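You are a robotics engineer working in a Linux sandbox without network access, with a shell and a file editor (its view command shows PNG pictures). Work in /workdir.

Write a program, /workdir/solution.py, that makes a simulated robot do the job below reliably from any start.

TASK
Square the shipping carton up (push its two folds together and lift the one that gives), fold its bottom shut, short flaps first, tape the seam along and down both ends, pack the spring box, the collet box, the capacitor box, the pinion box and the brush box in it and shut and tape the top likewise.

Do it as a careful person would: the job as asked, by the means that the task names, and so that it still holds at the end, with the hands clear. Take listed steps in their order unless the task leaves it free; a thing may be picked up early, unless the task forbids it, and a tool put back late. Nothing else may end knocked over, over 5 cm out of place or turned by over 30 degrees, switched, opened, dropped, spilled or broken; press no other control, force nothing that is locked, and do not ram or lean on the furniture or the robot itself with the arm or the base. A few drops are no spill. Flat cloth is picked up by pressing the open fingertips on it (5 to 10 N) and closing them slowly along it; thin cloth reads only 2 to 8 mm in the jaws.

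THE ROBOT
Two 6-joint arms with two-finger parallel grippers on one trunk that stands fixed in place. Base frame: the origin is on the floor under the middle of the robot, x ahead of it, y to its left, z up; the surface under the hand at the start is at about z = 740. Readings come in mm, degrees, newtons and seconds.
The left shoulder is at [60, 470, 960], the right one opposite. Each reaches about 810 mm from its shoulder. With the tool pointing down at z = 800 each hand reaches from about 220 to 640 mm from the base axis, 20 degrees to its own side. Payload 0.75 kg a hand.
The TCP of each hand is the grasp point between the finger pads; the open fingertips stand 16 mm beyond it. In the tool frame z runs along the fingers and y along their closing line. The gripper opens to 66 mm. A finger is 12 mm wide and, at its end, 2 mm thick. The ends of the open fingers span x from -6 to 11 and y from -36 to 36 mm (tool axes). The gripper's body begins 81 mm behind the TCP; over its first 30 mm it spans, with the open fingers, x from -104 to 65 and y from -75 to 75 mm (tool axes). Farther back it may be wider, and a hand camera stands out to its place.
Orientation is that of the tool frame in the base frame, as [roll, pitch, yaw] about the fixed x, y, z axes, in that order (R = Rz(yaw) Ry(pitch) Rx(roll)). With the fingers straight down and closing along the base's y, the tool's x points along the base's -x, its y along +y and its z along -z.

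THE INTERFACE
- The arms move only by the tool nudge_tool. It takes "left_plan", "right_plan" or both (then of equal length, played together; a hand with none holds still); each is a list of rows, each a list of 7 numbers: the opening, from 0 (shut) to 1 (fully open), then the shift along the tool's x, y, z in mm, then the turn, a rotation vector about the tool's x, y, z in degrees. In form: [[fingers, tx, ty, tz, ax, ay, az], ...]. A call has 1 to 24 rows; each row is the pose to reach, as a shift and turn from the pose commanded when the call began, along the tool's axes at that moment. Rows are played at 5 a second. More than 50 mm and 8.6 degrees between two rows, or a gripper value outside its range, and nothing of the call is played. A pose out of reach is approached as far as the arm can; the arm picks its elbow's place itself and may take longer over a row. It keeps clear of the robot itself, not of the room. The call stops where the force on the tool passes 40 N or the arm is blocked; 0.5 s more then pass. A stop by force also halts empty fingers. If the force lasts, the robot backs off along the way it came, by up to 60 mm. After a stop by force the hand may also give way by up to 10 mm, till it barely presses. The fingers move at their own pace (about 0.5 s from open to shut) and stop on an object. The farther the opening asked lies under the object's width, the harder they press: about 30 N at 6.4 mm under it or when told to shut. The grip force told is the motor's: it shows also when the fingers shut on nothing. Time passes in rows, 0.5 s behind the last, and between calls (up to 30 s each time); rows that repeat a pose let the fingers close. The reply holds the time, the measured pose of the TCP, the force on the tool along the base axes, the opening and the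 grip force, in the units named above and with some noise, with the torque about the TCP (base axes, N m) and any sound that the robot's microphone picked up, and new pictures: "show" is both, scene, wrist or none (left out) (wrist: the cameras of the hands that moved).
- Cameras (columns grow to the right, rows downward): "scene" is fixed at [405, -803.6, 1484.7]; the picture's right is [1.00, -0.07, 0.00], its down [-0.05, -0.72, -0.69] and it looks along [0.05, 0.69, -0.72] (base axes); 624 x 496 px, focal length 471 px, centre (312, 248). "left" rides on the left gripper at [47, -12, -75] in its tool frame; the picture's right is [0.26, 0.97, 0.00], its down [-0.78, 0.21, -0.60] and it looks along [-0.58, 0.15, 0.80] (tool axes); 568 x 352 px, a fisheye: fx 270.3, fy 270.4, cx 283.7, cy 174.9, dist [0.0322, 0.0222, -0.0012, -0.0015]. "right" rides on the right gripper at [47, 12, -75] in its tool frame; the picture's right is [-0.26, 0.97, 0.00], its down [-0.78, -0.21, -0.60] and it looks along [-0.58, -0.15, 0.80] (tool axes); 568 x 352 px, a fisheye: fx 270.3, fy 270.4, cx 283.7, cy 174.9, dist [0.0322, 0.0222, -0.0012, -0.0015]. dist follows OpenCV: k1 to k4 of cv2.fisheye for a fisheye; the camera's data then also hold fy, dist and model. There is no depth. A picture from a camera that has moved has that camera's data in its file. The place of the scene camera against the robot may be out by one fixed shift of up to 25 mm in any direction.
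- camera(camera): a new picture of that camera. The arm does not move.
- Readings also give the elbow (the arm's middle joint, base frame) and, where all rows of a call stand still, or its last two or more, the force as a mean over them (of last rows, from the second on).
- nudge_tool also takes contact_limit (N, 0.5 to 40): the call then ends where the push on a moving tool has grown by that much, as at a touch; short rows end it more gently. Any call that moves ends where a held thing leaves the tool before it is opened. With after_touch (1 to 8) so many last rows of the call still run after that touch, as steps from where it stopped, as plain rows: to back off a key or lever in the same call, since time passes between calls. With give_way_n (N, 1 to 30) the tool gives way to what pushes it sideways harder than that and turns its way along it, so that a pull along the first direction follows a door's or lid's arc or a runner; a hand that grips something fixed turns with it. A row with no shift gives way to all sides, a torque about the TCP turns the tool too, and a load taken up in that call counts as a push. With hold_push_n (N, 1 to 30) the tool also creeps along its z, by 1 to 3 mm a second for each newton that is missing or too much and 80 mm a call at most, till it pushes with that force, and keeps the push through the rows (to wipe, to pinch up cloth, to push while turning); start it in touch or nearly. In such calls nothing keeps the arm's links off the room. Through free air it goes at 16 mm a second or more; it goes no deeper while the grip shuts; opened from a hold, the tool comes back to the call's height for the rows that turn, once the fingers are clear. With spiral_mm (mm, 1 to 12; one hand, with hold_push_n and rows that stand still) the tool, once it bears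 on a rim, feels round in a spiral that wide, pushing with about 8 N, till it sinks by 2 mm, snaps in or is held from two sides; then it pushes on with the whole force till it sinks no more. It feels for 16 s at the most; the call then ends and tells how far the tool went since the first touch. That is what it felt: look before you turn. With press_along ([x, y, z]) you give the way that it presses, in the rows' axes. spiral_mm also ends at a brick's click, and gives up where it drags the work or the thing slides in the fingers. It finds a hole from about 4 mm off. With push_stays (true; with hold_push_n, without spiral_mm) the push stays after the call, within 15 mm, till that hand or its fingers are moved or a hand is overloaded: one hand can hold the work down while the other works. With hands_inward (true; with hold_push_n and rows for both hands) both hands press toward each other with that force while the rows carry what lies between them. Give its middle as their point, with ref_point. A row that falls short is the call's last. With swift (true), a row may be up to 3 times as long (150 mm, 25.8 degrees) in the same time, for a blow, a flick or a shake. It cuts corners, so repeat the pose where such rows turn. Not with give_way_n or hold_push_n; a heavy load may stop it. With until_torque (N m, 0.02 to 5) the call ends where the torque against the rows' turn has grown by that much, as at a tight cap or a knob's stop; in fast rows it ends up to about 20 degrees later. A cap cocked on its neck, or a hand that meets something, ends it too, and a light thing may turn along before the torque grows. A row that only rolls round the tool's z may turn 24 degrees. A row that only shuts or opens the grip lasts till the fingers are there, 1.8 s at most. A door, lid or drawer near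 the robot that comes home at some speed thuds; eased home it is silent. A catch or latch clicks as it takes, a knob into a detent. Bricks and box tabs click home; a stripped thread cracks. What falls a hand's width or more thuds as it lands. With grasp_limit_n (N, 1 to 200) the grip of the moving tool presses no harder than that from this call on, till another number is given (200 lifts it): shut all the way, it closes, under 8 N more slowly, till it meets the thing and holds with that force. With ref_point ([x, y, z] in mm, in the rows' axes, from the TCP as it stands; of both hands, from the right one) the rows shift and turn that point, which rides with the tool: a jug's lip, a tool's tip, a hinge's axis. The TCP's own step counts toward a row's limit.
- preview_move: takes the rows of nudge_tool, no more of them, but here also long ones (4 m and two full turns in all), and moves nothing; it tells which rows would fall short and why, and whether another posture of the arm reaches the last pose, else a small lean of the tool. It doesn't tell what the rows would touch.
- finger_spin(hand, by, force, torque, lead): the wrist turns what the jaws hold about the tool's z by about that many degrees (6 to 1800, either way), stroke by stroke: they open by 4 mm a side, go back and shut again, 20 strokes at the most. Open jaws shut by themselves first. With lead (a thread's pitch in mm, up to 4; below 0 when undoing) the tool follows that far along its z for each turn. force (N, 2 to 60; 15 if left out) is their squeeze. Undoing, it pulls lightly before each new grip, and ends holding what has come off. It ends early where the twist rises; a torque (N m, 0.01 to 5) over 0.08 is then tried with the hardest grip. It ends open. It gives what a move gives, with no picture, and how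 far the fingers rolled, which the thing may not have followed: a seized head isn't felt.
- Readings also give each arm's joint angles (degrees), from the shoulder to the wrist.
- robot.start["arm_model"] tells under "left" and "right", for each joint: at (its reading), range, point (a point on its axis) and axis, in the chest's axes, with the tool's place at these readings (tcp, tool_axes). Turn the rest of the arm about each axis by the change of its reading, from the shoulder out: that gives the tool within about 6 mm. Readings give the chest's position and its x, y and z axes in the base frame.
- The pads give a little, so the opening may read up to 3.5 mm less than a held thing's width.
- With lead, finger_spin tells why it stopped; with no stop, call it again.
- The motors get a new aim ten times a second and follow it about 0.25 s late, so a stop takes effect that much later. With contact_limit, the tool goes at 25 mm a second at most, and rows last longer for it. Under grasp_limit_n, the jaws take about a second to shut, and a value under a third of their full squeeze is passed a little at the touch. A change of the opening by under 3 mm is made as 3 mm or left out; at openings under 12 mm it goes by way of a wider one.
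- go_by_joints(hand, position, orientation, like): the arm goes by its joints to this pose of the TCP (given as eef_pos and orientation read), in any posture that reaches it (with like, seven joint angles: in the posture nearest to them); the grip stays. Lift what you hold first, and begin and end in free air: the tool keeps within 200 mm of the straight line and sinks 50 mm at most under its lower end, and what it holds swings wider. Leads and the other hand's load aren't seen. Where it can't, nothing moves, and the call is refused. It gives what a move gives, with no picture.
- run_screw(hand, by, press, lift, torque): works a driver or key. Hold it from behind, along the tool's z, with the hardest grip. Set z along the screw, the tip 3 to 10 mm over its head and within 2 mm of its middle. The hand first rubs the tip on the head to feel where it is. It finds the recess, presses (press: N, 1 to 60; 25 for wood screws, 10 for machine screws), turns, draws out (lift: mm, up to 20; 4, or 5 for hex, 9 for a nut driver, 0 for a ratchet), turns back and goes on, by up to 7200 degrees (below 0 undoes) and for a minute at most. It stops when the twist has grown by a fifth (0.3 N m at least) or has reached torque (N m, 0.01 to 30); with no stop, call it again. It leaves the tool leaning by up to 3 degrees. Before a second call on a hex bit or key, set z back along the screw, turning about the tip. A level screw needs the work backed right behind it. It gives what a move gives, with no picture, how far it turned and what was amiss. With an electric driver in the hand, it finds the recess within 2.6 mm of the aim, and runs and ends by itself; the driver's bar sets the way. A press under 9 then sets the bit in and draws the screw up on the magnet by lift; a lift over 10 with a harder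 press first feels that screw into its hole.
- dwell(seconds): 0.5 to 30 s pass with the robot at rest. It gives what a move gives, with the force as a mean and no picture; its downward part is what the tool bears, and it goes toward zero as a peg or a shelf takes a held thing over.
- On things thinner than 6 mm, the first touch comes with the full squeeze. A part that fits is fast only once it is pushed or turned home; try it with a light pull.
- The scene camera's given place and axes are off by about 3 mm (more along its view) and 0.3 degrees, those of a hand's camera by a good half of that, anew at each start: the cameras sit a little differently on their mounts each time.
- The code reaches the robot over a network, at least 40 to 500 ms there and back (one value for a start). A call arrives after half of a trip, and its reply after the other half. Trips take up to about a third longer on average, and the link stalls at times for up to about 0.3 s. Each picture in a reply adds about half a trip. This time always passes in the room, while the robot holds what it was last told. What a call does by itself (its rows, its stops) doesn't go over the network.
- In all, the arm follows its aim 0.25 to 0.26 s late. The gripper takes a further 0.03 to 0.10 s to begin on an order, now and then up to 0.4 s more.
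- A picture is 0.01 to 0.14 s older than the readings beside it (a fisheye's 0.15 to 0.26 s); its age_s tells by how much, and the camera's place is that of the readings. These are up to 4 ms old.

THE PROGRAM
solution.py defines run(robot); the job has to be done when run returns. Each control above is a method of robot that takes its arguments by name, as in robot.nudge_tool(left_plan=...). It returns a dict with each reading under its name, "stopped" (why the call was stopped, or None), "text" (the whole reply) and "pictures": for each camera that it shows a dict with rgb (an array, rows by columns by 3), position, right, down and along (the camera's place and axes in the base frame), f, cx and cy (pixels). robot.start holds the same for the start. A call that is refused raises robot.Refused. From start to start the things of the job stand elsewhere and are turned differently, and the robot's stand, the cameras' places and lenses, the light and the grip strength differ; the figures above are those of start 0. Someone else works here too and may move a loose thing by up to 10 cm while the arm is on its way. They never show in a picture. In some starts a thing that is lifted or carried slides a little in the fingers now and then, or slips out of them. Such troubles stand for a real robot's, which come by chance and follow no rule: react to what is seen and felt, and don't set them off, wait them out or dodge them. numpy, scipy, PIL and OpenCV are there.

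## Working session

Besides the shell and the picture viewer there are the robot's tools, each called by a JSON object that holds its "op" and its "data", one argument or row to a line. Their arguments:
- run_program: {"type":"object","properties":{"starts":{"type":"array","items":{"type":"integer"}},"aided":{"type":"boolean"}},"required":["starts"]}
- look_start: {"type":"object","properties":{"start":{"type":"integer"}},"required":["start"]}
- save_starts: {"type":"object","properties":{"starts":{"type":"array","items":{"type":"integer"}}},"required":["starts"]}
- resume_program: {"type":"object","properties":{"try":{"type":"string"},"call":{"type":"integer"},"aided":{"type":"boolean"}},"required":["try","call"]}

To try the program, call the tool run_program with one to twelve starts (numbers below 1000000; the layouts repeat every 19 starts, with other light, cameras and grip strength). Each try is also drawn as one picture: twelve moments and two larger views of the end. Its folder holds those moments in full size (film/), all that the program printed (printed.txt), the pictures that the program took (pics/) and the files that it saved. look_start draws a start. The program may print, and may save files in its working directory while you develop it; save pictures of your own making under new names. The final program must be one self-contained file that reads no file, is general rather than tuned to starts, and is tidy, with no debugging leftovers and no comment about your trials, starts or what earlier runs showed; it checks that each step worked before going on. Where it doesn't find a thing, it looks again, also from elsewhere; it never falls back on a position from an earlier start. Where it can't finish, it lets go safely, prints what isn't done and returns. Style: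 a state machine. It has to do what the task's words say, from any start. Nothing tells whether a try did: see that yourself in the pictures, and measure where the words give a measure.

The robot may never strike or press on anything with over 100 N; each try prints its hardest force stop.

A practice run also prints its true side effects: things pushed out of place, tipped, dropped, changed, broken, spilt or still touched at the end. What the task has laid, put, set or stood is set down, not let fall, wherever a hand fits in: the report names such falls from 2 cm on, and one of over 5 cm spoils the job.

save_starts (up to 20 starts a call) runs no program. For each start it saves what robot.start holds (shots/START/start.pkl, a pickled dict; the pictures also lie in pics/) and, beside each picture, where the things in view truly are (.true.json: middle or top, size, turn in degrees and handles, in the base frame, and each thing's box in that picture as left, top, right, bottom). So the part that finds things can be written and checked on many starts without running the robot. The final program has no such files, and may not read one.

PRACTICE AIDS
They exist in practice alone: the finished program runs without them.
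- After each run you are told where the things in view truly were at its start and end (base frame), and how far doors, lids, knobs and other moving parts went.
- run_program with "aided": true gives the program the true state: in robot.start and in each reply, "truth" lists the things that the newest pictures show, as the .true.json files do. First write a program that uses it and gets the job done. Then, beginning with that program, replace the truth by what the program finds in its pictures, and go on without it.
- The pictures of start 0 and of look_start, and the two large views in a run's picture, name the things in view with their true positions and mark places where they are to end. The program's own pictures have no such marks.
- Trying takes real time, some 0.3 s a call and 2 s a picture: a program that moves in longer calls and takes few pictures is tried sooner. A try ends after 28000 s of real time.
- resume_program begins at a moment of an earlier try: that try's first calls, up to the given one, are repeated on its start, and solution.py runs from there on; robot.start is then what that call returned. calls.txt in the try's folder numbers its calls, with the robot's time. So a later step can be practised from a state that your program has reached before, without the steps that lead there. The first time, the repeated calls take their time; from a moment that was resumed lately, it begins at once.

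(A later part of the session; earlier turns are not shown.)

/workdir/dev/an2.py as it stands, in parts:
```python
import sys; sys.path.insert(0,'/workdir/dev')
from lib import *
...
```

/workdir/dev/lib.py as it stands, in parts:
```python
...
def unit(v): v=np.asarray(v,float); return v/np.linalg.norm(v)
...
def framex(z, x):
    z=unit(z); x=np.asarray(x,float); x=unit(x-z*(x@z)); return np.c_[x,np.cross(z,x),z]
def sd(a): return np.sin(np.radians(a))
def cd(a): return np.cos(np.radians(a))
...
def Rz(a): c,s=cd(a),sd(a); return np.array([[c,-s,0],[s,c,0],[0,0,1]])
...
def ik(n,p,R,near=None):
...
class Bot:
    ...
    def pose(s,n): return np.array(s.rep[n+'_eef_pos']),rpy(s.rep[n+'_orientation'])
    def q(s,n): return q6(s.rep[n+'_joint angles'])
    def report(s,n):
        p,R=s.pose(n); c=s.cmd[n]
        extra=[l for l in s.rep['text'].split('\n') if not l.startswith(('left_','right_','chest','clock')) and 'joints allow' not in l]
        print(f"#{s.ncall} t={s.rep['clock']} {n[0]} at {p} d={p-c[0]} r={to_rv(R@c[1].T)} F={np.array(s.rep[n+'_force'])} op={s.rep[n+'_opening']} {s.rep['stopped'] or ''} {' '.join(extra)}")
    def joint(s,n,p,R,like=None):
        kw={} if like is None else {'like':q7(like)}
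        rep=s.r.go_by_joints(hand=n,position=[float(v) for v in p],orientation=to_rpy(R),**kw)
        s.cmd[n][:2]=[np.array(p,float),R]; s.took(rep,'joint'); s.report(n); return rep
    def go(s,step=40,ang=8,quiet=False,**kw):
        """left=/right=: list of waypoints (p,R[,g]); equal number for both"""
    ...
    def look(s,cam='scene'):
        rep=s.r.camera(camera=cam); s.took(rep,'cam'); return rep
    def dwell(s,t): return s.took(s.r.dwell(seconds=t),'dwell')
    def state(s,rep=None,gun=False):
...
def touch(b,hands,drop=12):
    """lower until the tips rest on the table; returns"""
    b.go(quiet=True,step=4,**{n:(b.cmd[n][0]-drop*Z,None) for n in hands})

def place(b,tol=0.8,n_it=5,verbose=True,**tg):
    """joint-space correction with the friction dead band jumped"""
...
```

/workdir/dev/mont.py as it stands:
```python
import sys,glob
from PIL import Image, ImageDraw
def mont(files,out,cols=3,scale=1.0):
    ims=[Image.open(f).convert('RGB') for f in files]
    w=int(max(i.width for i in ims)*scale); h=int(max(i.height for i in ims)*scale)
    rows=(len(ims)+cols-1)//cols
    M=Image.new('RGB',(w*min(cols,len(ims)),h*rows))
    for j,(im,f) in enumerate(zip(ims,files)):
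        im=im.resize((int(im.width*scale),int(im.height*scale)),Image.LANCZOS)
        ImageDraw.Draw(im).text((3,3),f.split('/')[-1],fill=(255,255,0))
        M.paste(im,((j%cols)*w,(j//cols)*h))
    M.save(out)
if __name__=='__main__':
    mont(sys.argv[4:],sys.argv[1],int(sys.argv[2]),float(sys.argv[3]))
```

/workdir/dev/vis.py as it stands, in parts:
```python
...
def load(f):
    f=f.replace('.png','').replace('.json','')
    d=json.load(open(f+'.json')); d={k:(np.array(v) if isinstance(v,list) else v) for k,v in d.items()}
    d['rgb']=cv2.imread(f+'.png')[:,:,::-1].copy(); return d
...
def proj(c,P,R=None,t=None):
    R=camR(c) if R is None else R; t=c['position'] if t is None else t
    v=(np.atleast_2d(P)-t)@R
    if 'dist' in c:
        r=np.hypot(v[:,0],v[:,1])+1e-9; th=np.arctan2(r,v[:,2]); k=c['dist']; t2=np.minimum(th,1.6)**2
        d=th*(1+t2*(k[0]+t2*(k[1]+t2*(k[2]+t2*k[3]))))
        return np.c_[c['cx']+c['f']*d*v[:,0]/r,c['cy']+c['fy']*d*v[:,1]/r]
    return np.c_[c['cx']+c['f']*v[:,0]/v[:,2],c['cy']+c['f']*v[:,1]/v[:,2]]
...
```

View /workdir/view/a.png

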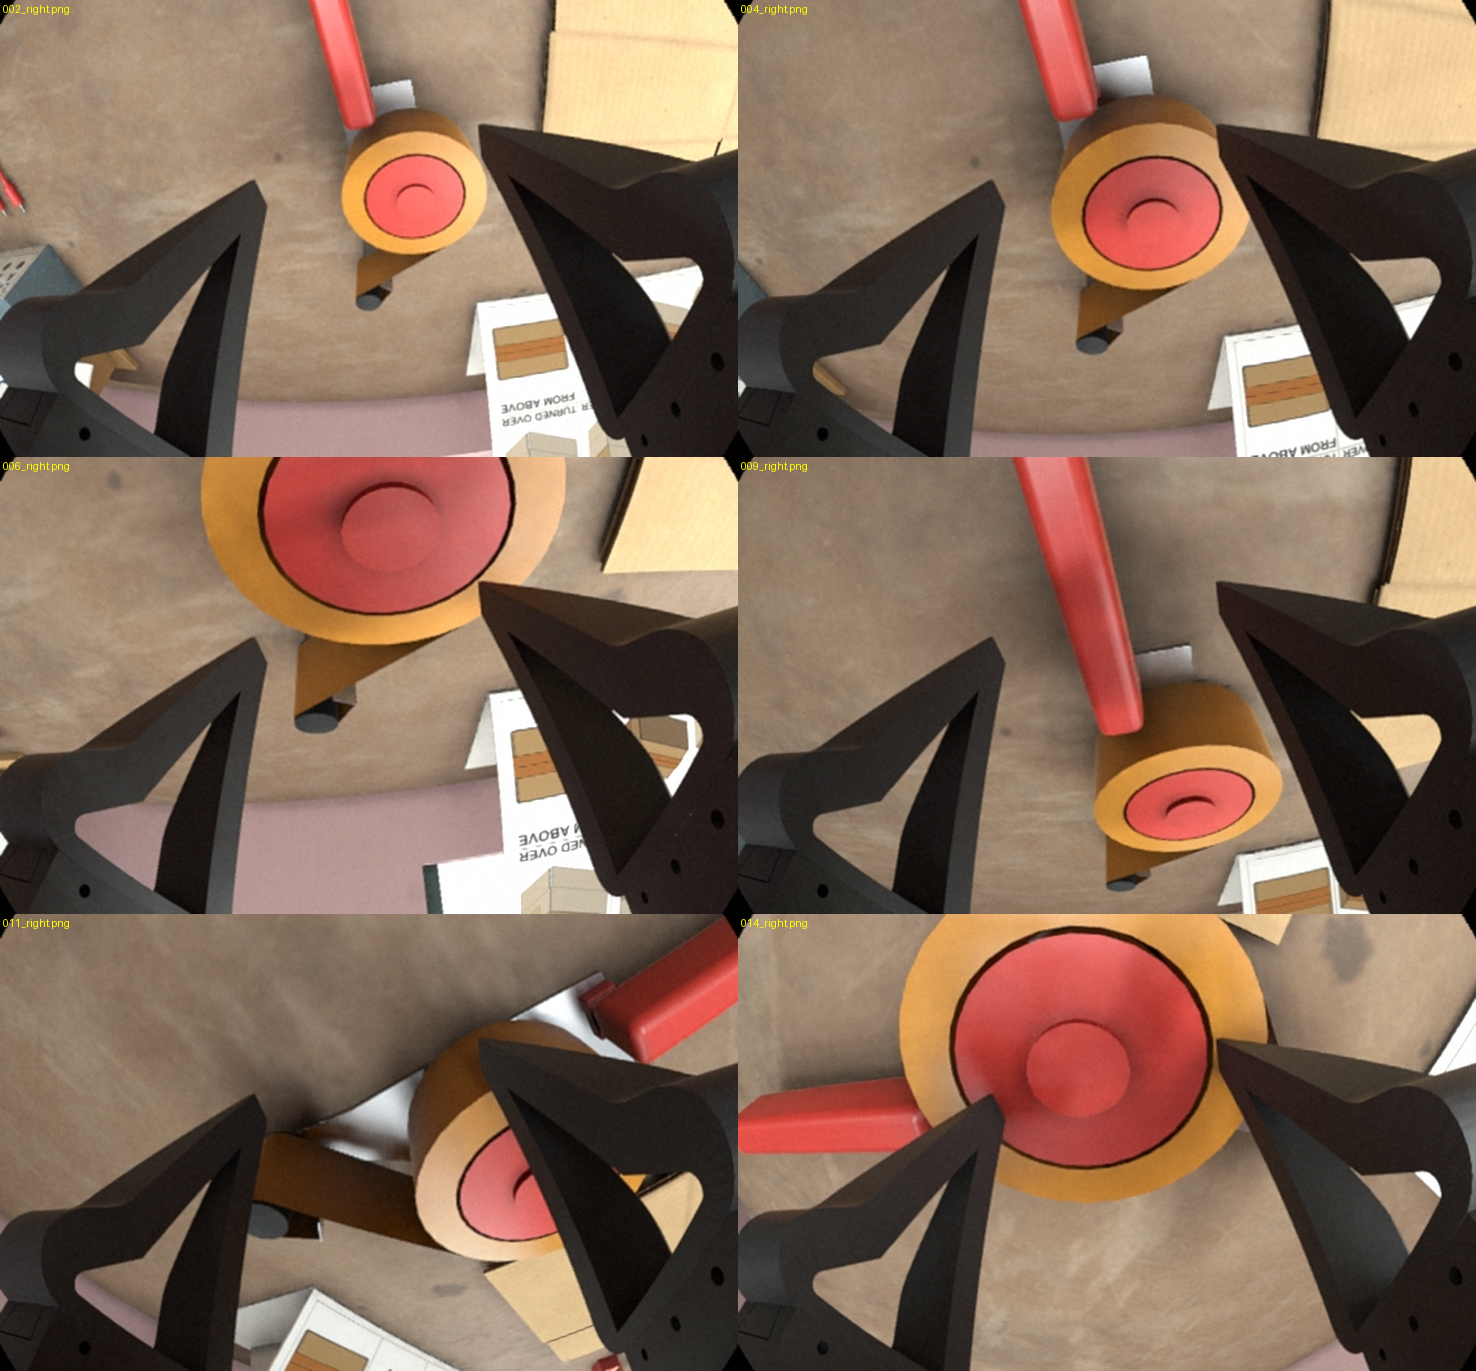

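```bash
cd /workdir && cat >> dev/lib.py <<'EOF'

def tru(b,*keys):
    for k,t in b.truth.items():
        if any(x in k for x in keys): print('   ',{a:v for a,v in t.items() if a not in('box','size','moves','shut_open')})
EOF
cat > solution.py <<'EOF'
import sys; sys.path.insert(0,'/workdir/dev')
from lib import *
def run(robot):
    b=Bot(robot)
    g=b.truth['red tape gun']; G=np.array(g['centre']); gx=Rz(g['yaw'])[:,0]; gy=np.cross(Z,gx)
    P=lambda x,y,z: G+x*gx+y*gy+z*Z
    R=framex(-Z,-gx)
    b.joint('right',P(-66,-17,110),R)
    place(b,right=(P(-66,-17,40),R),n_it=3); b.look('right')
    place(b,right=(P(-66,-17,-4),R),n_it=3); b.look('right')
    b.go(right=[(None,None,0),(None,None,0)]); b.look('right'); tru(b,'tape')
    print(b.rep['right_opening'],b.rep['right_grasp_force'])
    b.go(step=10,right=(P(-66,-17,100),R)); b.dwell(1); b.report('right'); print(b.rep['right_ft_torque']); b.look('right'); b.look(); tru(b,'tape')
    b.go(step=20,right=(P(-66,-17,250),R)); b.dwell(1); b.report('right'); print(b.rep['right_ft_torque']); b.look('right'); b.look(); tru(b,'tape')
EOF
```

```text
(no output)
```

{"op": "run_program", "data": {
  "starts": [13],
  "aided": true
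}}

```text
start 13: the program ran to its end; ended at 20 s after 19 calls; force stops 0; side effects: sp gun is still touched; picture: runs/019_start13/film.png
truly, at the start (base frame, mm): shipping carton middle [468.0, -157.0, 742.0], turned -81.0 degrees; spring box middle [299.0, 15.0, 753.0], turned -166.0 degrees; shipping carton inside top [426.0, -164.0, 818.0], turned -81.0 degrees; collet box middle [334.0, 137.0, 755.0], turned 130.0 degrees; capacitor box middle [383.0, 19.0, 756.0], turned -81.0 degrees; pinion box middle [474.0, 189.0, 758.0], turned -179.0 degrees; brush box middle [493.0, 88.0, 752.0], turned -100.0 degrees; shipping carton back bottom flap middle [406.0, -319.0, 751.0], turned to 0.0 degrees (shut 90.0, open 0.0); shipping carton front bottom flap middle [382.0, -171.0, 742.0], turned to 0.0 degrees (shut 90.0, open 0.0); shipping carton back wall middle [491.0, -305.0, 751.0], turned to 178.0 degrees (shut 90.0, open 0.0); shipping carton left bottom flap middle [381.0, -135.0, 748.0], turned to 0.0 degrees (shut 90.0, open 0.0); shipping carton left wall middle [462.0, -122.0, 748.0], turned to 2.0 degrees (shut 90.0, open 0.0); shipping carton back top flap middle [576.0, -292.0, 751.0], turned to 0.0 degrees (shut 90.0, open 0.0); shipping carton front top flap middle [553.0, -144.0, 742.0], turned to 0.0 degrees (shut 90.0, open 0.0); shipping carton left top flap middle [544.0, -110.0, 748.0], turned to 0.0 degrees (shut 90.0, open 0.0); red tape gun middle [552.0, -537.0, 769.0], turned 14.0 degrees
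truly, at the end (base frame, mm): shipping carton middle [468.0, -157.0, 742.0], turned -81.0 degrees; spring box middle [299.0, 15.0, 753.0], turned -166.0 degrees; shipping carton inside top [426.0, -164.0, 818.0], turned -81.0 degrees; collet box middle [334.0, 137.0, 755.0], turned 130.0 degrees; capacitor box middle [383.0, 19.0, 756.0], turned -81.0 degrees; pinion box middle [474.0, 189.0, 758.0], turned -179.0 degrees; brush box middle [493.0, 88.0, 752.0], turned -100.0 degrees; red tape gun middle [535.0, -538.0, 944.0], turned 16.0 degrees; shipping carton left bottom flap middle [381.0, -135.0, 748.0], turned to 0.0 degrees (shut 90.0, open 0.0); shipping carton left wall middle [462.0, -122.0, 748.0], turned to 2.0 degrees (shut 90.0, open 0.0); shipping carton right bottom flap middle [415.0, -353.0, 744.0], turned to -0.0 degrees (shut 90.0, open 0.0); shipping carton right wall middle [497.0, -340.0, 744.0], turned to 2.0 degrees (shut 90.0, open 0.0); shipping carton front bottom flap middle [382.0, -171.0, 742.0], turned to 0.0 degrees (shut 90.0, open 0.0); shipping carton back bottom flap middle [406.0, -319.0, 751.0], turned to 0.0 degrees (shut 90.0, open 0.0); shipping carton back wall middle [491.0, -305.0, 751.0], turned to 178.0 degrees (shut 90.0, open 0.0); shipping carton left top flap middle [544.0, -110.0, 748.0], turned to 0.0 degrees (shut 90.0, open 0.0)
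truly, parts that move: shipping carton back bottom flap turns from 90 (shut) to 0 (open) degrees: 0 at the start, 0 to 0 on the way, 0 at the end; shipping carton front bottom flap turns from 90 (shut) to 0 (open) degrees: 0 at the start, 0 to 0 on the way, 0 at the end; shipping carton back wall turns from 90 (shut) to 0 (open) degrees: 178 at the start, 178 to 178 on the way, 178 at the end; shipping carton left bottom flap turns from 90 (shut) to 0 (open) degrees: 0 at the start, 0 to 0 on the way, 0 at the end; shipping carton left wall turns from 90 (shut) to 0 (open) degrees: 2 at the start, 2 to 2 on the way, 2 at the end; shipping carton back top flap turns from 90 (shut) to 0 (open) degrees: 0 at the start, 0 to 0 on the way, 0 at the end; shipping carton front top flap turns from 90 (shut) to 0 (open) degrees: 0 at the start, 0 to 0 on the way, 0 at the end; shipping carton left top flap turns from 90 (shut) to 0 (open) degrees: 0 at the start, 0 to 0 on the way, 0 at the end
#1 t=1.7 r at [ 490.8 -568.9  876.5] d=[-1.3  0.6 -2.5] r=[-0.1  0.6 -0.2] F=[ 1.7 -1.3  3.3] op=66.0  
   placed right [ 1.2  0.2 -1.7] # 4 it 2
   placed right [ 0.6 -0.1 -0.6] # 8 it 2
#10 t=9.5 r at [ 492.8 -569.2  764.5] d=[-4.3 -0.7 -7.9] r=[ 0.3  1.1 -0.4] F=[ 1.  -1.8  0.5] op=21.8  
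    {'name': 'red tape gun', 'centre': [552.0, -537.0, 769.0], 'yaw': 15.0, 'tilt': 0, 'foot_top_z': [740.0, 798.0], 'handles': [[466.0, -578.0, 769.0]]}
21.8 33.9
#12 t=12.5 r at [ 480.7 -566.8  844.7] d=[-11.4   2.7 -24.3] r=[ 0.7  3.6 -0. ] F=[ -0.2  -1.  -10.2] op=21.8  
#13 t=14.3 r at [ 480.9 -566.8  845.4] d=[-11.2   2.7 -23.6] r=[ 0.6  3.4 -0. ] F=[ 0.6 -0.2 -9.8] op=21.8  
[-0.19, 0.18, -0.01]
    {'name': 'red tape gun', 'centre': [539.0, -534.0, 823.0], 'yaw': 16.0, 'tilt': 22, 'foot_top_z': [737.0, 908.0], 'handles': [[461.0, -574.0, 858.0]]}
#16 t=17.2 r at [ 487.9 -568.5  993.3] d=[ -4.2   1.  -25.7] r=[ 0.6  3.7 -0. ] F=[ 2.5  0.4 -9.8] op=21.8  
#17 t=18.9 r at [ 487.8 -568.7  994.2] d=[ -4.3   0.8 -24.8] r=[ 0.7  3.6 -0. ] F=[ 1.4  0.3 -8.2] op=21.8  
[-0.15, 0.16, -0.1]
    {'name': 'red tape gun', 'centre': [535.0, -538.0, 944.0], 'yaw': 16.0, 'tilt': 47, 'foot_top_z': [811.0, 1076.0], 'handles': [[479.0, -573.0, 1012.0]]}
```

```bash
cd /workdir && R=$(ls -d runs/* | tail -1); python3 dev/mont.py view/a.png 3 1.0 $(ls $R/pics/*right.png | tail -5) $(ls $R/pics/*scene.png | tail -1)
```

```text
(no output)
```

View /workdir/view/a.png

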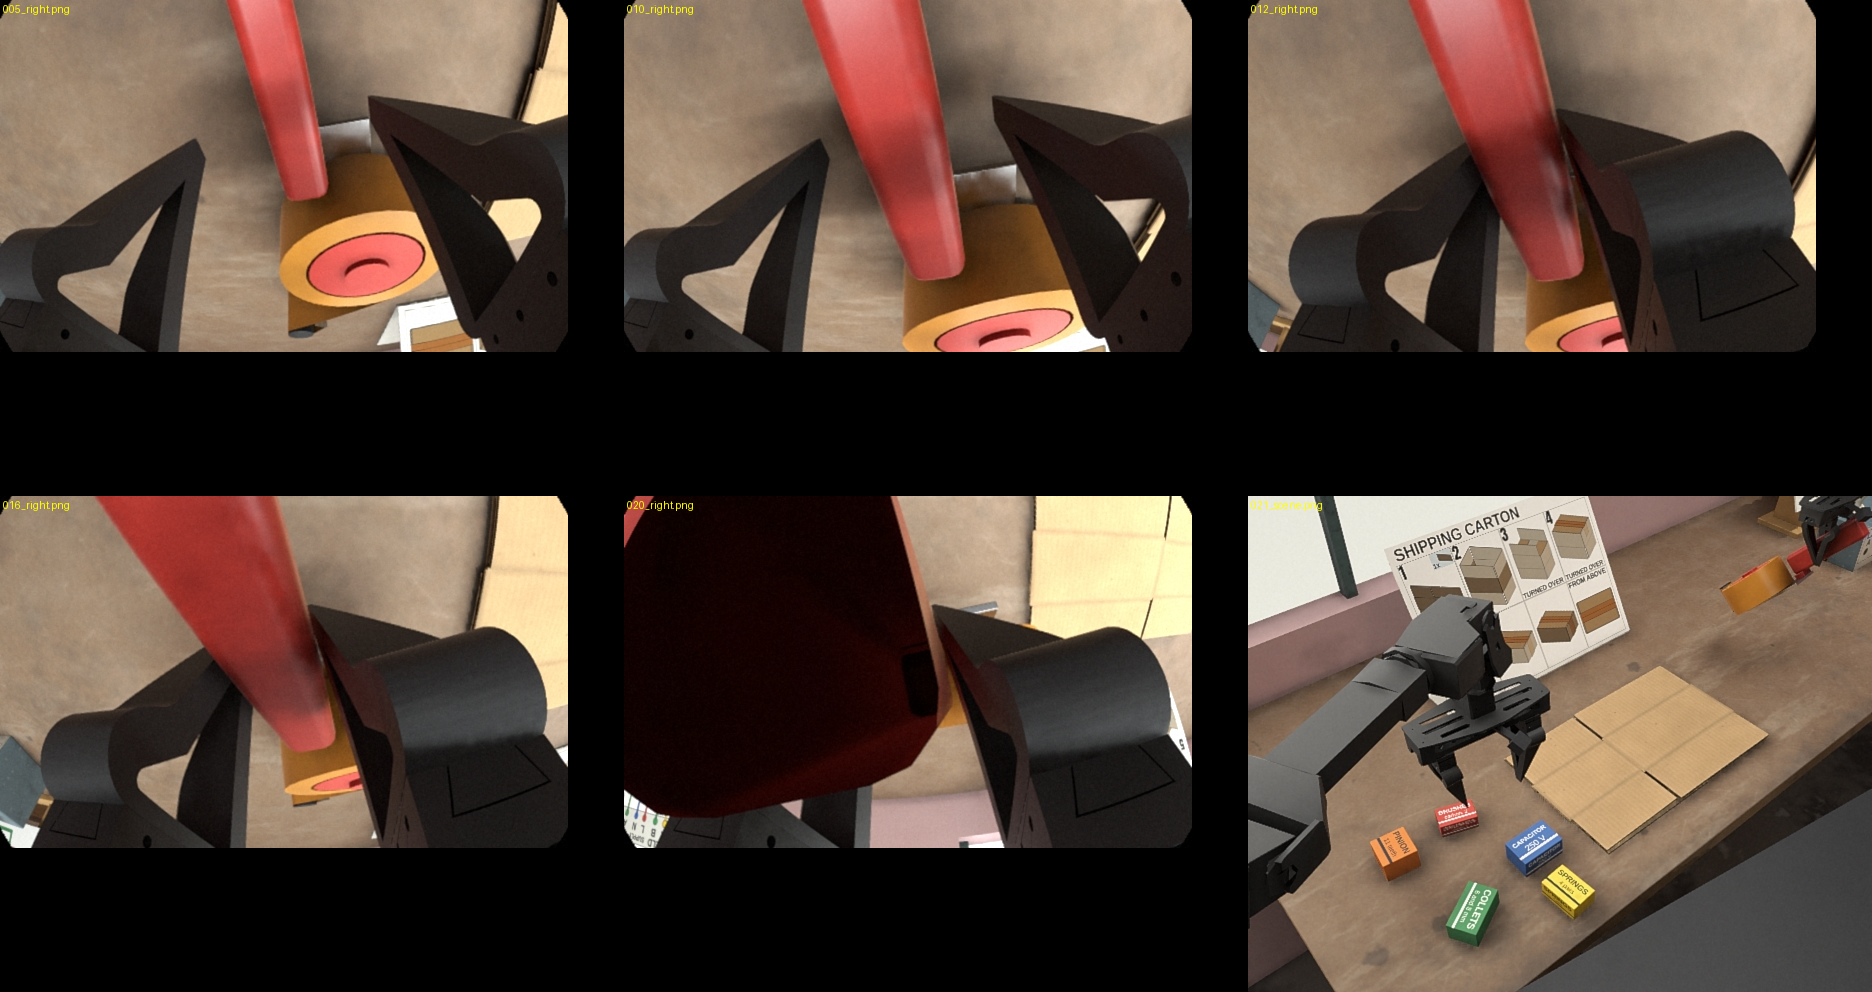

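```bash
cd /workdir && cat > /tmp/g.py <<'EOF'
import sys; sys.path.insert(0,'/workdir/dev')
from vis import *
def ortho(c,O,ex,ey,xr,yr,s=3):
    xs=np.arange(xr[0],xr[1],1/s); ys=np.arange(yr[1],yr[0],-1/s)
    P=O+xs[None,:,None]*ex+ys[:,None,None]*ey
    uv=proj(c,P.reshape(-1,3)).reshape(len(ys),len(xs),2).astype(np.float32)
    im=cv2.remap(c['rgb'],uv[...,0],uv[...,1],cv2.INTER_CUBIC)
    for x in range(int(np.ceil(xr[0]/20))*20,xr[1],20):
        for y in range(int(np.ceil(yr[0]/20))*20,yr[1],20):
            cv2.circle(im,(int((x-xr[0])*s),int((yr[1]-y)*s)),2 if x%100 or y%100 else 4,(0,255,0),-1)
    return im
if __name__=='__main__':
    G=np.array([552,-537,794.]); gx=Rz(14)[:,0]; gy=np.cross(Z,gx)
    ims=[ortho(load('runs/018_start13/pics/'+f),G,gx,gy,(-170,170),(-70,80),2.5) for f in ('002_right','006_right','011_right','000_scene')]
    cv2.imwrite('view/a.png',np.vstack([np.hstack(ims[:2]),np.hstack(ims[2:])])[:,:,::-1])
EOF
cp /tmp/g.py dev/ortho.py; python3 dev/ortho.py
```

```text
(no output)
```

View /workdir/view/a.png

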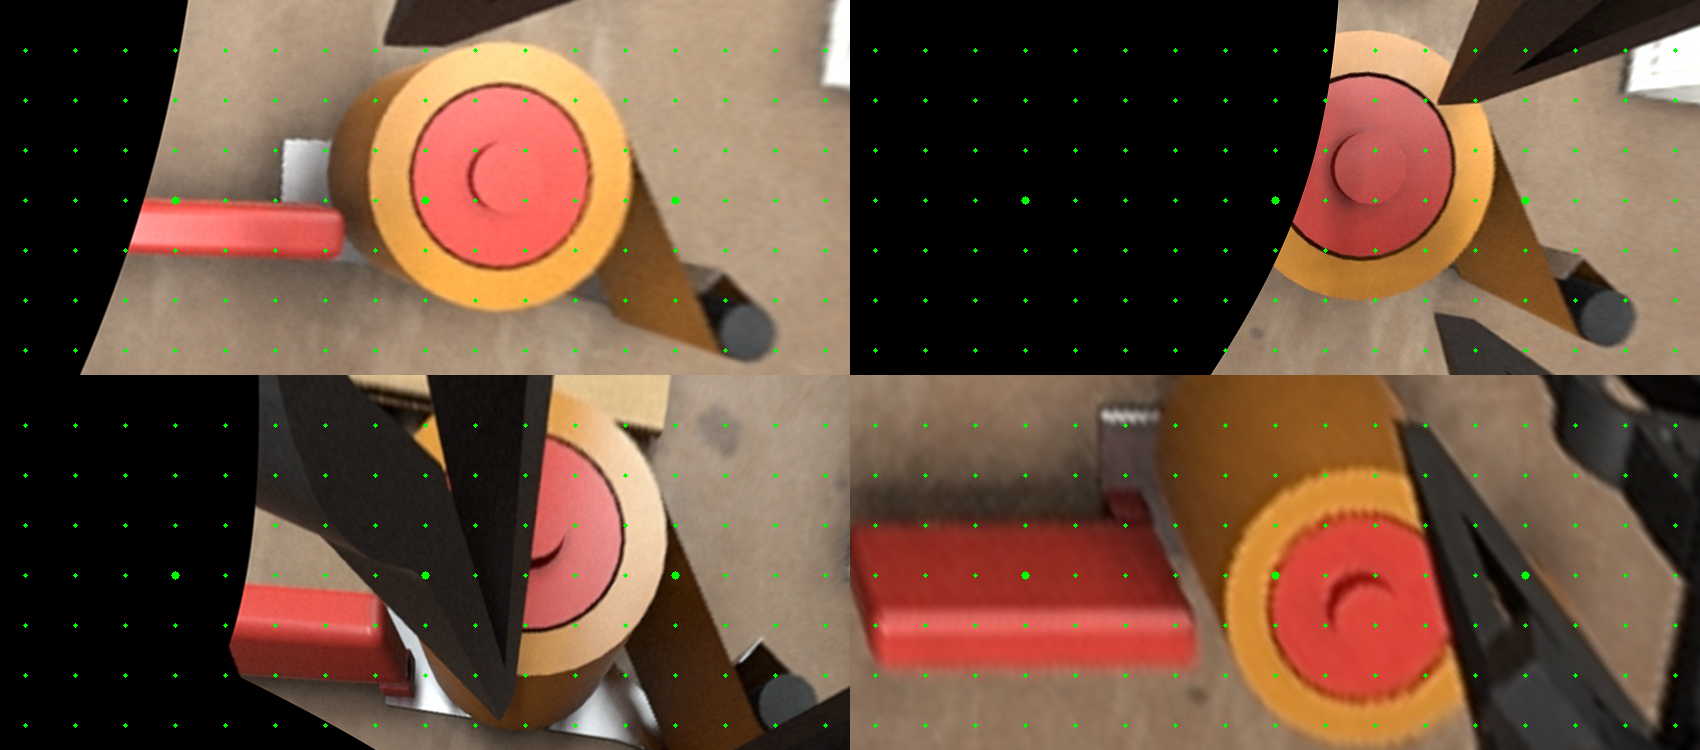

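```bash
cd /workdir
cat >> dev/lib.py <<'EOF'

ROLLER=np.array([141.5,-50.5,0])
def gunpose(t):
    """gun axes from truth (centre, handle, yaw, tilt): ambiguous in general, good for small roll"""
    gx=np.array([cd(t['yaw'])*cd(t['tilt']),sd(t['yaw'])*cd(t['tilt']),-sd(t['tilt'])]); gy=np.array([-sd(t['yaw']),cd(t['yaw']),0])
    return np.array(t['centre']),np.c_[gx,gy,np.cross(gx,gy)]
def gunR(M,lean):
    """gun axes: travelling along M, handle leaning forward by lean from the vertical"""
    gx=-Z*cd(lean)-M*sd(lean); gy=Z*sd(lean)-M*cd(lean); return np.c_[gx,gy,np.cross(gx,gy)]
EOF
cat > solution.py <<'EOF'
import sys; sys.path.insert(0,'/workdir/dev')
from lib import *
def run(robot):
    b=Bot(robot,('019_start13',19))
    G,RG=gunpose(b.truth['red tape gun']); p,R=b.pose('right')
    rel_R=RG.T@R; rel_p=RG.T@(p-G)-ROLLER; print(rel_p,rel_R)
    M=unit([-0.156,0.988,0])
    def H(r,lean):
        A=gunR(M,lean); return (r+A@rel_p,A@rel_R)
    S=np.array([503,-385,753+12.])
    b.joint('left',[380,20,900],framex(unit([0.3,-1,-1.0]),[0,-1,0.5]))
    for l in (45,):
        print(ik('right',*H(S+100*Z,l),b.q('right')))
    b.go(step=25,ang=6,right=H(S+100*Z,45)); b.look(); tru(b,'tape'); b.look('left')
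    b.go(step=10,right=H(S+20*Z,45)); b.look(); tru(b,'tape')
    for d in (0,-10,-15):
        b.go(step=5,right=H(S+d*Z,45)); b.look(); tru(b,'tape')
    for s in (30,60,100,140):
        b.go(step=8,right=H(S-15*Z+s*M,45)); b.look(); tru(b,'tape'); b.state(b.rep); 
    b.look('left')
    for h in (10,40,80):
        b.go(step=8,right=H(S+h*Z+140*M,45)); b.look(); tru(b,'tape'); b.state(b.rep); 
    b.look('left')
EOF
```

```text
(no output)
```

{"op": "resume_program", "data": {
  "try": "runs/019_start13",
  "call": 19,
  "aided": true
}}

```text
start 13: the program ran to its end; ended at 46 s after 29 calls; force stops 0; side effects: sp gun is still touched; picture: runs/020_start13/film.png
truly, at the start (base frame, mm): shipping carton middle [468.0, -157.0, 742.0], turned -81.0 degrees; spring box middle [299.0, 15.0, 753.0], turned -166.0 degrees; shipping carton inside top [426.0, -164.0, 818.0], turned -81.0 degrees; collet box middle [334.0, 137.0, 755.0], turned 130.0 degrees; capacitor box middle [383.0, 19.0, 756.0], turned -81.0 degrees; pinion box middle [474.0, 189.0, 758.0], turned -179.0 degrees; brush box middle [493.0, 88.0, 752.0], turned -100.0 degrees; shipping carton back bottom flap middle [406.0, -319.0, 751.0], turned to 0.0 degrees (shut 90.0, open 0.0); shipping carton front bottom flap middle [382.0, -171.0, 742.0], turned to 0.0 degrees (shut 90.0, open 0.0); shipping carton back wall middle [491.0, -305.0, 751.0], turned to 178.0 degrees (shut 90.0, open 0.0); shipping carton left bottom flap middle [381.0, -135.0, 748.0], turned to 0.0 degrees (shut 90.0, open 0.0); shipping carton left wall middle [462.0, -122.0, 748.0], turned to 2.0 degrees (shut 90.0, open 0.0); shipping carton back top flap middle [576.0, -292.0,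 751.0], turned to 0.0 degrees (shut 90.0, open 0.0); shipping carton front top flap middle [553.0, -144.0, 742.0], turned to 0.0 degrees (shut 90.0, open 0.0); shipping carton left top flap middle [544.0, -110.0, 748.0], turned to 0.0 degrees (shut 90.0, open 0.0); red tape gun middle [552.0, -537.0, 769.0], turned 14.0 degrees
truly, at the end (base frame, mm): shipping carton middle [468.0, -157.0, 742.0], turned -81.0 degrees; spring box middle [299.0, 15.0, 753.0], turned -166.0 degrees; shipping carton inside top [426.0, -164.0, 818.0], turned -81.0 degrees; collet box middle [334.0, 137.0, 755.0], turned 130.0 degrees; capacitor box middle [383.0, 19.0, 756.0], turned -81.0 degrees; pinion box middle [474.0, 189.0, 758.0], turned -179.0 degrees; brush box middle [493.0, 88.0, 752.0], turned -100.0 degrees; red tape gun middle [519.0, -347.0, 1056.0], turned -47.0 degrees; shipping carton left bottom flap middle [381.0, -135.0, 748.0], turned to 0.0 degrees (shut 90.0, open 0.0); shipping carton left wall middle [462.0, -122.0, 748.0], turned to 2.0 degrees (shut 90.0, open 0.0); shipping carton front bottom flap middle [382.0, -171.0, 742.0], turned to 0.0 degrees (shut 90.0, open 0.0); shipping carton left top flap middle [544.0, -110.0, 748.0], turned to 0.0 degrees (shut 90.0, open 0.0); shipping carton front top flap middle [553.0, -144.0, 742.0], turned to 0.0 degrees (shut 90.0, open 0.0); shipping carton back wall middle [491.0, -305.0, 751.0], turned to 178.0 degrees (shut 90.0, open 0.0); shipping carton back bottom flap middle [406.0, -319.0, 751.0], turned to 0.0 degrees (shut 90.0, open 0.0); shipping carton back top flap middle [576.0, -292.0, 751.0], turned to 0.0 degrees (shut 90.0, open 0.0)
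truly, parts that move: shipping carton back bottom flap turns from 90 (shut) to 0 (open) degrees: 0 at the start, 0 to 0 on the way, 0 at the end; shipping carton front bottom flap turns from 90 (shut) to 0 (open) degrees: 0 at the start, 0 to 0 on the way, 0 at the end; shipping carton back wall turns from 90 (shut) to 0 (open) degrees: 178 at the start, 178 to 178 on the way, 178 at the end; shipping carton left bottom flap turns from 90 (shut) to 0 (open) degrees: 0 at the start, 0 to 0 on the way, 0 at the end; shipping carton left wall turns from 90 (shut) to 0 (open) degrees: 2 at the start, 2 to 2 on the way, 2 at the end; shipping carton back top flap turns from 90 (shut) to 0 (open) degrees: 0 at the start, 0 to 0 on the way, 0 at the end; shipping carton front top flap turns from 90 (shut) to 0 (open) degrees: 0 at the start, 0 to 0 on the way, 0 at the end; shipping carton left top flap turns from 90 (shut) to 0 (open) degrees: 0 at the start, 0 to 0 on the way, 0 at the end
oached as far as the arm can: row 2 (row 2: joint 6 at its end (1 is at the shoulder); short by 8.0 mm and 0.0 degrees)
    {'name': 'red tape gun', 'centre': [518.0, -386.0, 967.0], 'yaw': -46.0, 'tilt': 76, 'foot_top_z': [818.0, 1116.0], 'handles': [[457.0, -329.0, 1012.0]]}
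#36 C[468.0, -157.0, 742.0] yaw-81.0 tilt0 LBF=0 LW=2 FBF=0 BW=178 LTF=0 BBF=0 BTF=0 FTF=0 
#37 t=37.8 r at [ 470.7 -337.   997. ] d=[  -1.7 -178.    70.7] r=[-16.5  16.7  37.1] F=[10.5  4.4 -6.6] op=21.8  right hand out of reach, approached as far as the arm can: row 2 (row 2: joint 6 at its end (1 is at the shoulder); short by 9.0 mm and 0.0 degrees)
    {'name': 'red tape gun', 'centre': [513.0, -381.0, 967.0], 'yaw': -47.0, 'tilt': 76, 'foot_top_z': [817.0, 1116.0], 'handles': [[452.0, -324.0, 1013.0]]}
#38 C[468.0, -157.0, 742.0] yaw-81.0 tilt0 LBF=0 LW=2 FBF=0 BW=178 LTF=0 BBF=0 BTF=0 FTF=0 
#39 t=39.1 r at [ 464.3 -333.3  996.7] d=[  -1.8 -213.8   70.4] r=[-16.7  17.2  37.3] F=[ 9.2  4.3 -5.6] op=21.8  right hand out of reach, approached as far as the arm can: row 2 (row 2: joint 6 at its end (1 is at the shoulder); short by 10.0 mm and 0.0 degrees)
    {'name': 'red tape gun', 'centre': [506.0, -377.0, 966.0], 'yaw': -47.0, 'tilt': 75, 'foot_top_z': [817.0, 1116.0], 'handles': [[445.0, -321.0, 1012.0]]}
#40 C[468.0, -157.0, 742.0] yaw-81.0 tilt0 LBF=0 LW=2 FBF=0 BW=178 LTF=0 BBF=0 BTF=0 FTF=0 
#42 t=41.2 r at [ 463.9 -326.2 1012.4] d=[  -2.2 -206.7   61.1] r=[-16.6  18.3  37.2] F=[  1.   -0.6 -10.9] op=21.8  
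    {'name': 'red tape gun', 'centre': [506.0, -371.0, 982.0], 'yaw': -48.0, 'tilt': 75, 'foot_top_z': [832.0, 1132.0], 'handles': [[446.0, -314.0, 1028.0]]}
#43 C[468.0, -157.0, 742.0] yaw-81.0 tilt0 LBF=0 LW=2 FBF=0 LTF=0 BW=178 BBF=0 FTF=0 BTF=0 
#44 t=43.0 r at [ 469.1 -314.9 1040.3] d=[   3.  -195.4   59. ] r=[-16.7  18.2  37.2] F=[  0.1  -0.7 -10.7] op=21.8  
    {'name': 'red tape gun', 'centre': [512.0, -360.0, 1011.0], 'yaw': -48.0, 'tilt': 75, 'foot_top_z': [861.0, 1161.0], 'handles': [[451.0, -303.0, 1057.0]]}
#45 C[468.0, -157.0, 742.0] yaw-81.0 tilt0 LBF=0 LW=2 FBF=0 LTF=0 FTF=0 BW=178 BBF=0 BTF=0 
#46 t=44.9 r at [ 475.3 -301.4 1084.2] d=[   9.2 -181.9   62.9] r=[-16.5  17.3  37.2] F=[-7.3 -4.5 -8.4] op=21.8  
    {'name': 'red tape gun', 'centre': [519.0, -347.0, 1056.0], 'yaw': -47.0, 'tilt': 76, 'foot_top_z': [907.0, 1205.0], 'handles': [[457.0, -290.0, 1101.0]]}
#47 C[468.0, -157.0, 742.0] yaw-81.0 tilt0 LBF=0 LW=2 FBF=0 LTF=0 FTF=0 BW=178 BBF=0 BTF=0
```

```bash
cd /workdir && head -8 runs/020_start13/printed.txt | cut -c1-250; cat > /tmp/k.py <<'EOF'
import sys; sys.path.insert(0,'/workdir/dev')
from lib import *
def grip(phi,flip,gxp=-70):
    z=np.array([sd(phi),0,-cd(phi)]); x=np.array([-cd(phi),0,-sd(phi)])*(-1 if flip else 1)
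    return np.array([gxp,-17,-4])-ROLLER,framex(z,x)
for phi,flip in((43,0),(0,0),(43,1)):
  rp,rR=grip(phi,flip)
  for Ta in (0,20,45):
    T=Rz(Ta)[:,0]; M=np.cross(Z,T); print('phi',phi,'flip',flip,'T',Ta)
    for lean,s in ((5,-120),(30,0),(45,0),(60,120)):
        A=gunR(M,lean); r=np.array([480,-250,800])+s*M
        q=ik('right',r+A@rp,A@rR); print('   ',lean,q)
EOF
python3 /tmp/k.py
```

```text
[-215.2   34.1   -5. ] [[-0.7  0.   0.7]
 [ 0.   1.   0. ]
 [-0.7  0.  -0.7]]
#20 t=21.6 l at [374.8  19.9 882.1] d=[ -5.2  -0.1 -17.9] r=[ 1.7  1.2 -1. ] F=[ 6.5 -6.4 -4.8] op=66.0  
[  47.1   11.   100.1  -67.7   66.1 -130.5]
!! out of reach right [ 488.9 -333.  1035.9] [ 28.9  -6.6 119.3 -60.   30.2 179.8]
#22 t=27.7 r at [ 483.7 -339.7 1019.9] d=[ -4.3 -81.9 -21.4] r=[-17.3  14.4  35.6] F=[-7.6 -4.9 -6.9] op=21.8  right hand out of reach, approached as far as the arm can: row 1 (row 1: joint 6 at its end (1 is at the shoulder); short by 10.0 mm and 5.
    {'name': 'red tape gun', 'centre': [526.0, -385.0, 992.0], 'yaw': -46.0, 'tilt': 77, 'foot_top_z': [846.0, 1138.0], 'handles': [[464.0, -327.0, 1035.0]]}
phi 43 flip 0 T 0
    5 [  19.2   -8.   120.8  -39.    28.2 -134.6]
    30 [  52.7   23.3   85.   -57.2   69.7 -120.1]
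    45 [  57.9   38.9   67.9  -61.9   83.1 -128.5]
    60 None
phi 43 flip 0 T 20
    5 [  9.6  -1.  112.9  11.5  21.5 158.5]
    30 [  52.4   10.9  103.8  -62.4   50.1 -124.7]
    45 [  61.1   22.7   95.9  -69.8   64.1 -123.9]
    60 [  75.    55.5   49.5  -69.8   88.5 -141.7]
phi 43 flip 0 T 45
    5 [  4.6  12.2  95.5  42.6  39.3 111.6]
    30 [  45.6   -2.4  121.2  -64.3   22.8 -140. ]
    45 [  59.6    4.6  123.3  -88.2   40.7 -117.9]
    60 [  85.3   25.7  106.4  -81.7   69.  -118.4]
phi 0 flip 0 T 0
    5 [  20.8    1.2  143.5 -155.1   57.4  -19.1]
    30 [  53.    21.4  115.1 -118.7   65.5  -67.2]
    45 [  57.1   30.3  105.6 -114.9   67.8  -84.1]
    60 [  66.1   57.7   59.  -101.2   68.8 -121.2]
phi 0 flip 0 T 20
    5 [  5.3   7.4 134.5 161.6  53.4   6.2]
    30 [  47.    13.   129.8 -147.3   57.4  -49.1]
    45 [  54.6   20.6  124.6 -140.    62.   -66.5]
    60 [  71.9   39.7   96.9 -119.6   64.9  -96.7]
phi 0 flip 0 T 45
    5 [ -2.1  20.2 113.4 122.7  60.5  32.5]
    30 [ 30.8   7.5 138.9 163.2  57.5 -20.8]
    45 [ 41.5  12.1 141.1 176.1  63.2 -43.2]
    60 [  74.5   23.8  132.9 -148.4   69.8  -72. ]
phi 43 flip 1 T 0
    5 [ 19.2  -8.  120.8 -39.   28.2  45.4]
    30 [ 52.7  23.3  85.  -57.2  69.7  59.9]
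    45 [ 57.9  38.9  67.9 -61.9  83.1  51.5]
    60 None
phi 43 flip 1 T 20
    5 [  9.6  -1.  112.9  11.5  21.5 -21.5]
    30 [ 52.4  10.9 103.8 -62.4  50.1  55.3]
    45 [ 61.1  22.7  95.9 -69.8  64.1  56.1]
    60 [ 75.   55.5  49.5 -69.8  88.5  38.3]
phi 43 flip 1 T 45
    5 [  4.6  12.2  95.5  42.6  39.3 -68.4]
    30 [ 45.6  -2.4 121.2 -64.3  22.8  40. ]
    45 [ 59.6   4.6 123.3 -88.2  40.7  62.1]
    60 [ 85.3  25.7 106.4 -81.7  69.   61.6]
```

```bash
cd /workdir && python3 - <<'EOF'
s=open('solution.py').read()
s=s.replace("b.go(step=25,ang=6,right=H(S+100*Z,45)); b.look()","b.joint('right',*H(S+100*Z,45),like=ik('right',*H(S+100*Z,45))); b.look()")
s=s.replace("tru(b,'tape'); b.state(b.rep); ","tru(b,'tape'); print(b.truth['shipping carton']['centre'])")
s=s.replace("b.go(step","b.go(quiet=True,step").replace("print(rel_p,rel_R)","")
open('solution.py','w').write(s)
EOF
```

```text
(no output)
```

{"op": "resume_program", "data": {
  "try": "runs/019_start13",
  "call": 19,
  "aided": true
}}

```text
start 13: the program ran to its end; ended at 46 s after 28 calls; force stops 0; side effects: sp gun is still touched; picture: runs/021_start13/film.png
truly, at the start (base frame, mm): shipping carton middle [468.0, -157.0, 742.0], turned -81.0 degrees; spring box middle [299.0, 15.0, 753.0], turned -166.0 degrees; shipping carton inside top [426.0, -164.0, 818.0], turned -81.0 degrees; collet box middle [334.0, 137.0, 755.0], turned 130.0 degrees; capacitor box middle [383.0, 19.0, 756.0], turned -81.0 degrees; pinion box middle [474.0, 189.0, 758.0], turned -179.0 degrees; brush box middle [493.0, 88.0, 752.0], turned -100.0 degrees; shipping carton back bottom flap middle [406.0, -319.0, 751.0], turned to 0.0 degrees (shut 90.0, open 0.0); shipping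 carton front bottom flap middle [382.0, -171.0, 742.0], turned to 0.0 degrees (shut 90.0, open 0.0); shipping carton back wall middle [491.0, -305.0, 751.0], turned to 178.0 degrees (shut 90.0, open 0.0); shipping carton left bottom flap middle [381.0, -135.0, 748.0], turned to 0.0 degrees (shut 90.0, open 0.0); shipping carton left wall middle [462.0, -122.0, 748.0], turned to 2.0 degrees (shut 90.0, open 0.0); shipping carton back top flap middle [576.0, -292.0, 751.0], turned to 0.0 degrees (shut 90.0, open 0.0); shipping carton front top flap middle [553.0, -144.0, 742.0], turned to 0.0 degrees (shut 90.0, open 0.0); shipping carton left top flap middle [544.0, -110.0, 748.0], turned to 0.0 degrees (shut 90.0, open 0.0); red tape gun middle [552.0, -537.0, 769.0], turned 14.0 degrees
truly, at the end (base frame, mm): shipping carton middle [468.0, -157.0, 742.0], turned -81.0 degrees; spring box middle [299.0, 15.0, 753.0], turned -166.0 degrees; shipping carton inside top [426.0, -164.0, 818.0], turned -81.0 degrees; collet box middle [334.0, 137.0, 755.0], turned 130.0 degrees; capacitor box middle [383.0, 19.0, 756.0], turned -81.0 degrees; pinion box middle [474.0, 189.0, 758.0], turned -179.0 degrees; brush box middle [493.0, 88.0, 752.0], turned -100.0 degrees; red tape gun middle [468.0, -179.0, 949.0], turned -78.0 degrees; shipping carton left bottom flap middle [381.0, -135.0, 748.0], turned to 0.0 degrees (shut 90.0, open 0.0); shipping carton left wall middle [462.0, -122.0, 748.0], turned to 2.0 degrees (shut 90.0, open 0.0); shipping carton front bottom flap middle [382.0, -171.0, 742.0], turned to 0.0 degrees (shut 90.0, open 0.0); shipping carton left top flap middle [544.0, -110.0, 748.0], turned to 0.0 degrees (shut 90.0, open 0.0); shipping carton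 front top flap middle [553.0, -144.0, 742.0], turned to 0.0 degrees (shut 90.0, open 0.0); shipping carton back wall middle [491.0, -305.0, 751.0], turned to 178.0 degrees (shut 90.0, open 0.0); shipping carton back bottom flap middle [406.0, -319.0, 751.0], turned to 0.0 degrees (shut 90.0, open 0.0); shipping carton back top flap middle [576.0, -292.0, 751.0], turned to 0.0 degrees (shut 90.0, open 0.0)
truly, parts that move: shipping carton back bottom flap turns from 90 (shut) to 0 (open) degrees: 0 at the start, 0 to 0 on the way, 0 at the end; shipping carton front bottom flap turns from 90 (shut) to 0 (open) degrees: 0 at the start, 0 to 0 on the way, 0 at the end; shipping carton back wall turns from 90 (shut) to 0 (open) degrees: 178 at the start, 178 to 178 on the way, 178 at the end; shipping carton left bottom flap turns from 90 (shut) to 0 (open) degrees: 0 at the start, 0 to 0 on the way, 0 at the end; shipping carton left wall turns from 90 (shut) to 0 (open) degrees: 2 at the start, 2 to 2 on the way, 2 at the end; shipping carton back top flap turns from 90 (shut) to 0 (open) degrees: 0 at the start, 0 to 0 on the way, 0 at the end; shipping carton front top flap turns from 90 (shut) to 0 (open) degrees: 0 at the start, 0 to 0 on the way, 0 at the end; shipping carton left top flap turns from 90 (shut) to 0 (open) degrees: 0 at the start, 0 to 0 on the way, 0 at the end
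#20 t=21.6 l at [374.8  19.9 882.1] d=[ -5.2  -0.1 -17.9] r=[ 1.7  1.2 -1. ] F=[ 6.5 -6.4 -4.8] op=66.0  
[  47.1   11.   100.1  -67.7   66.1 -130.5]
#21 t=24.5 r at [ 487.6 -257.3 1018.9] d=[ -0.4   0.5 -22.4] r=[-0.5  2.5 -1.1] F=[ 8.4  9.  -4.9] op=21.8  
    {'name': 'red tape gun', 'centre': [490.0, -314.0, 977.0], 'yaw': -79.0, 'tilt': 90, 'foot_top_z': [824.0, 1130.0], 'handles': [[475.0, -238.0, 1031.0]]}
    {'name': 'red tape gun', 'centre': [487.0, -316.0, 907.0], 'yaw': -78.0, 'tilt': 91, 'foot_top_z': [752.0, 1061.0], 'handles': [[471.0, -241.0, 962.0]]}
    {'name': 'red tape gun', 'centre': [491.0, -316.0, 896.0], 'yaw': -77.0, 'tilt': 91, 'foot_top_z': [743.0, 1049.0], 'handles': [[473.0, -239.0, 949.0]]}
    {'name': 'red tape gun', 'centre': [493.0, -317.0, 893.0], 'yaw': -77.0, 'tilt': 91, 'foot_top_z': [743.0, 1043.0], 'handles': [[475.0, -238.0, 943.0]]}
    {'name': 'red tape gun', 'centre': [493.0, -318.0, 890.0], 'yaw': -77.0, 'tilt': 90, 'foot_top_z': [743.0, 1038.0], 'handles': [[475.0, -238.0, 938.0]]}
    {'name': 'red tape gun', 'centre': [487.0, -297.0, 888.0], 'yaw': -78.0, 'tilt': 90, 'foot_top_z': [744.0, 1031.0], 'handles': [[470.0, -214.0, 932.0]]}
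[468.0, -157.0, 746.0]
    {'name': 'red tape gun', 'centre': [483.0, -268.0, 888.0], 'yaw': -78.0, 'tilt': 90, 'foot_top_z': [745.0, 1031.0], 'handles': [[466.0, -185.0, 931.0]]}
[468.0, -157.0, 746.0]
    {'name': 'red tape gun', 'centre': [478.0, -229.0, 889.0], 'yaw': -78.0, 'tilt': 90, 'foot_top_z': [746.0, 1032.0], 'handles': [[460.0, -146.0, 932.0]]}
[468.0, -157.0, 746.0]
    {'name': 'red tape gun', 'centre': [472.0, -190.0, 889.0], 'yaw': -78.0, 'tilt': 90, 'foot_top_z': [747.0, 1031.0], 'handles': [[454.0, -107.0, 931.0]]}
[468.0, -157.0, 745.0]
    {'name': 'red tape gun', 'centre': [469.0, -188.0, 890.0], 'yaw': -78.0, 'tilt': 90, 'foot_top_z': [748.0, 1033.0], 'handles': [[452.0, -105.0, 933.0]]}
[468.0, -157.0, 742.0]
    {'name': 'red tape gun', 'centre': [467.0, -181.0, 909.0], 'yaw': -78.0, 'tilt': 90, 'foot_top_z': [758.0, 1060.0], 'handles': [[451.0, -103.0, 961.0]]}
[468.0, -157.0, 742.0]
    {'name': 'red tape gun', 'centre': [468.0, -180.0, 949.0], 'yaw': -78.0, 'tilt': 90, 'foot_top_z': [798.0, 1099.0], 'handles': [[452.0, -101.0, 1000.0]]}
[468.0, -157.0, 742.0]
```

```bash
cd /workdir && R=$(ls -d runs/* | tail -1); python3 dev/mont.py view/a.png 3 1.0 $(ls $R/pics/*left.png | tail -3) $(ls $R/pics/*scene.png | tail -9 | sed -n '1p;3p;5p;6p;7p;9p')
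```

```text
(no output)
```

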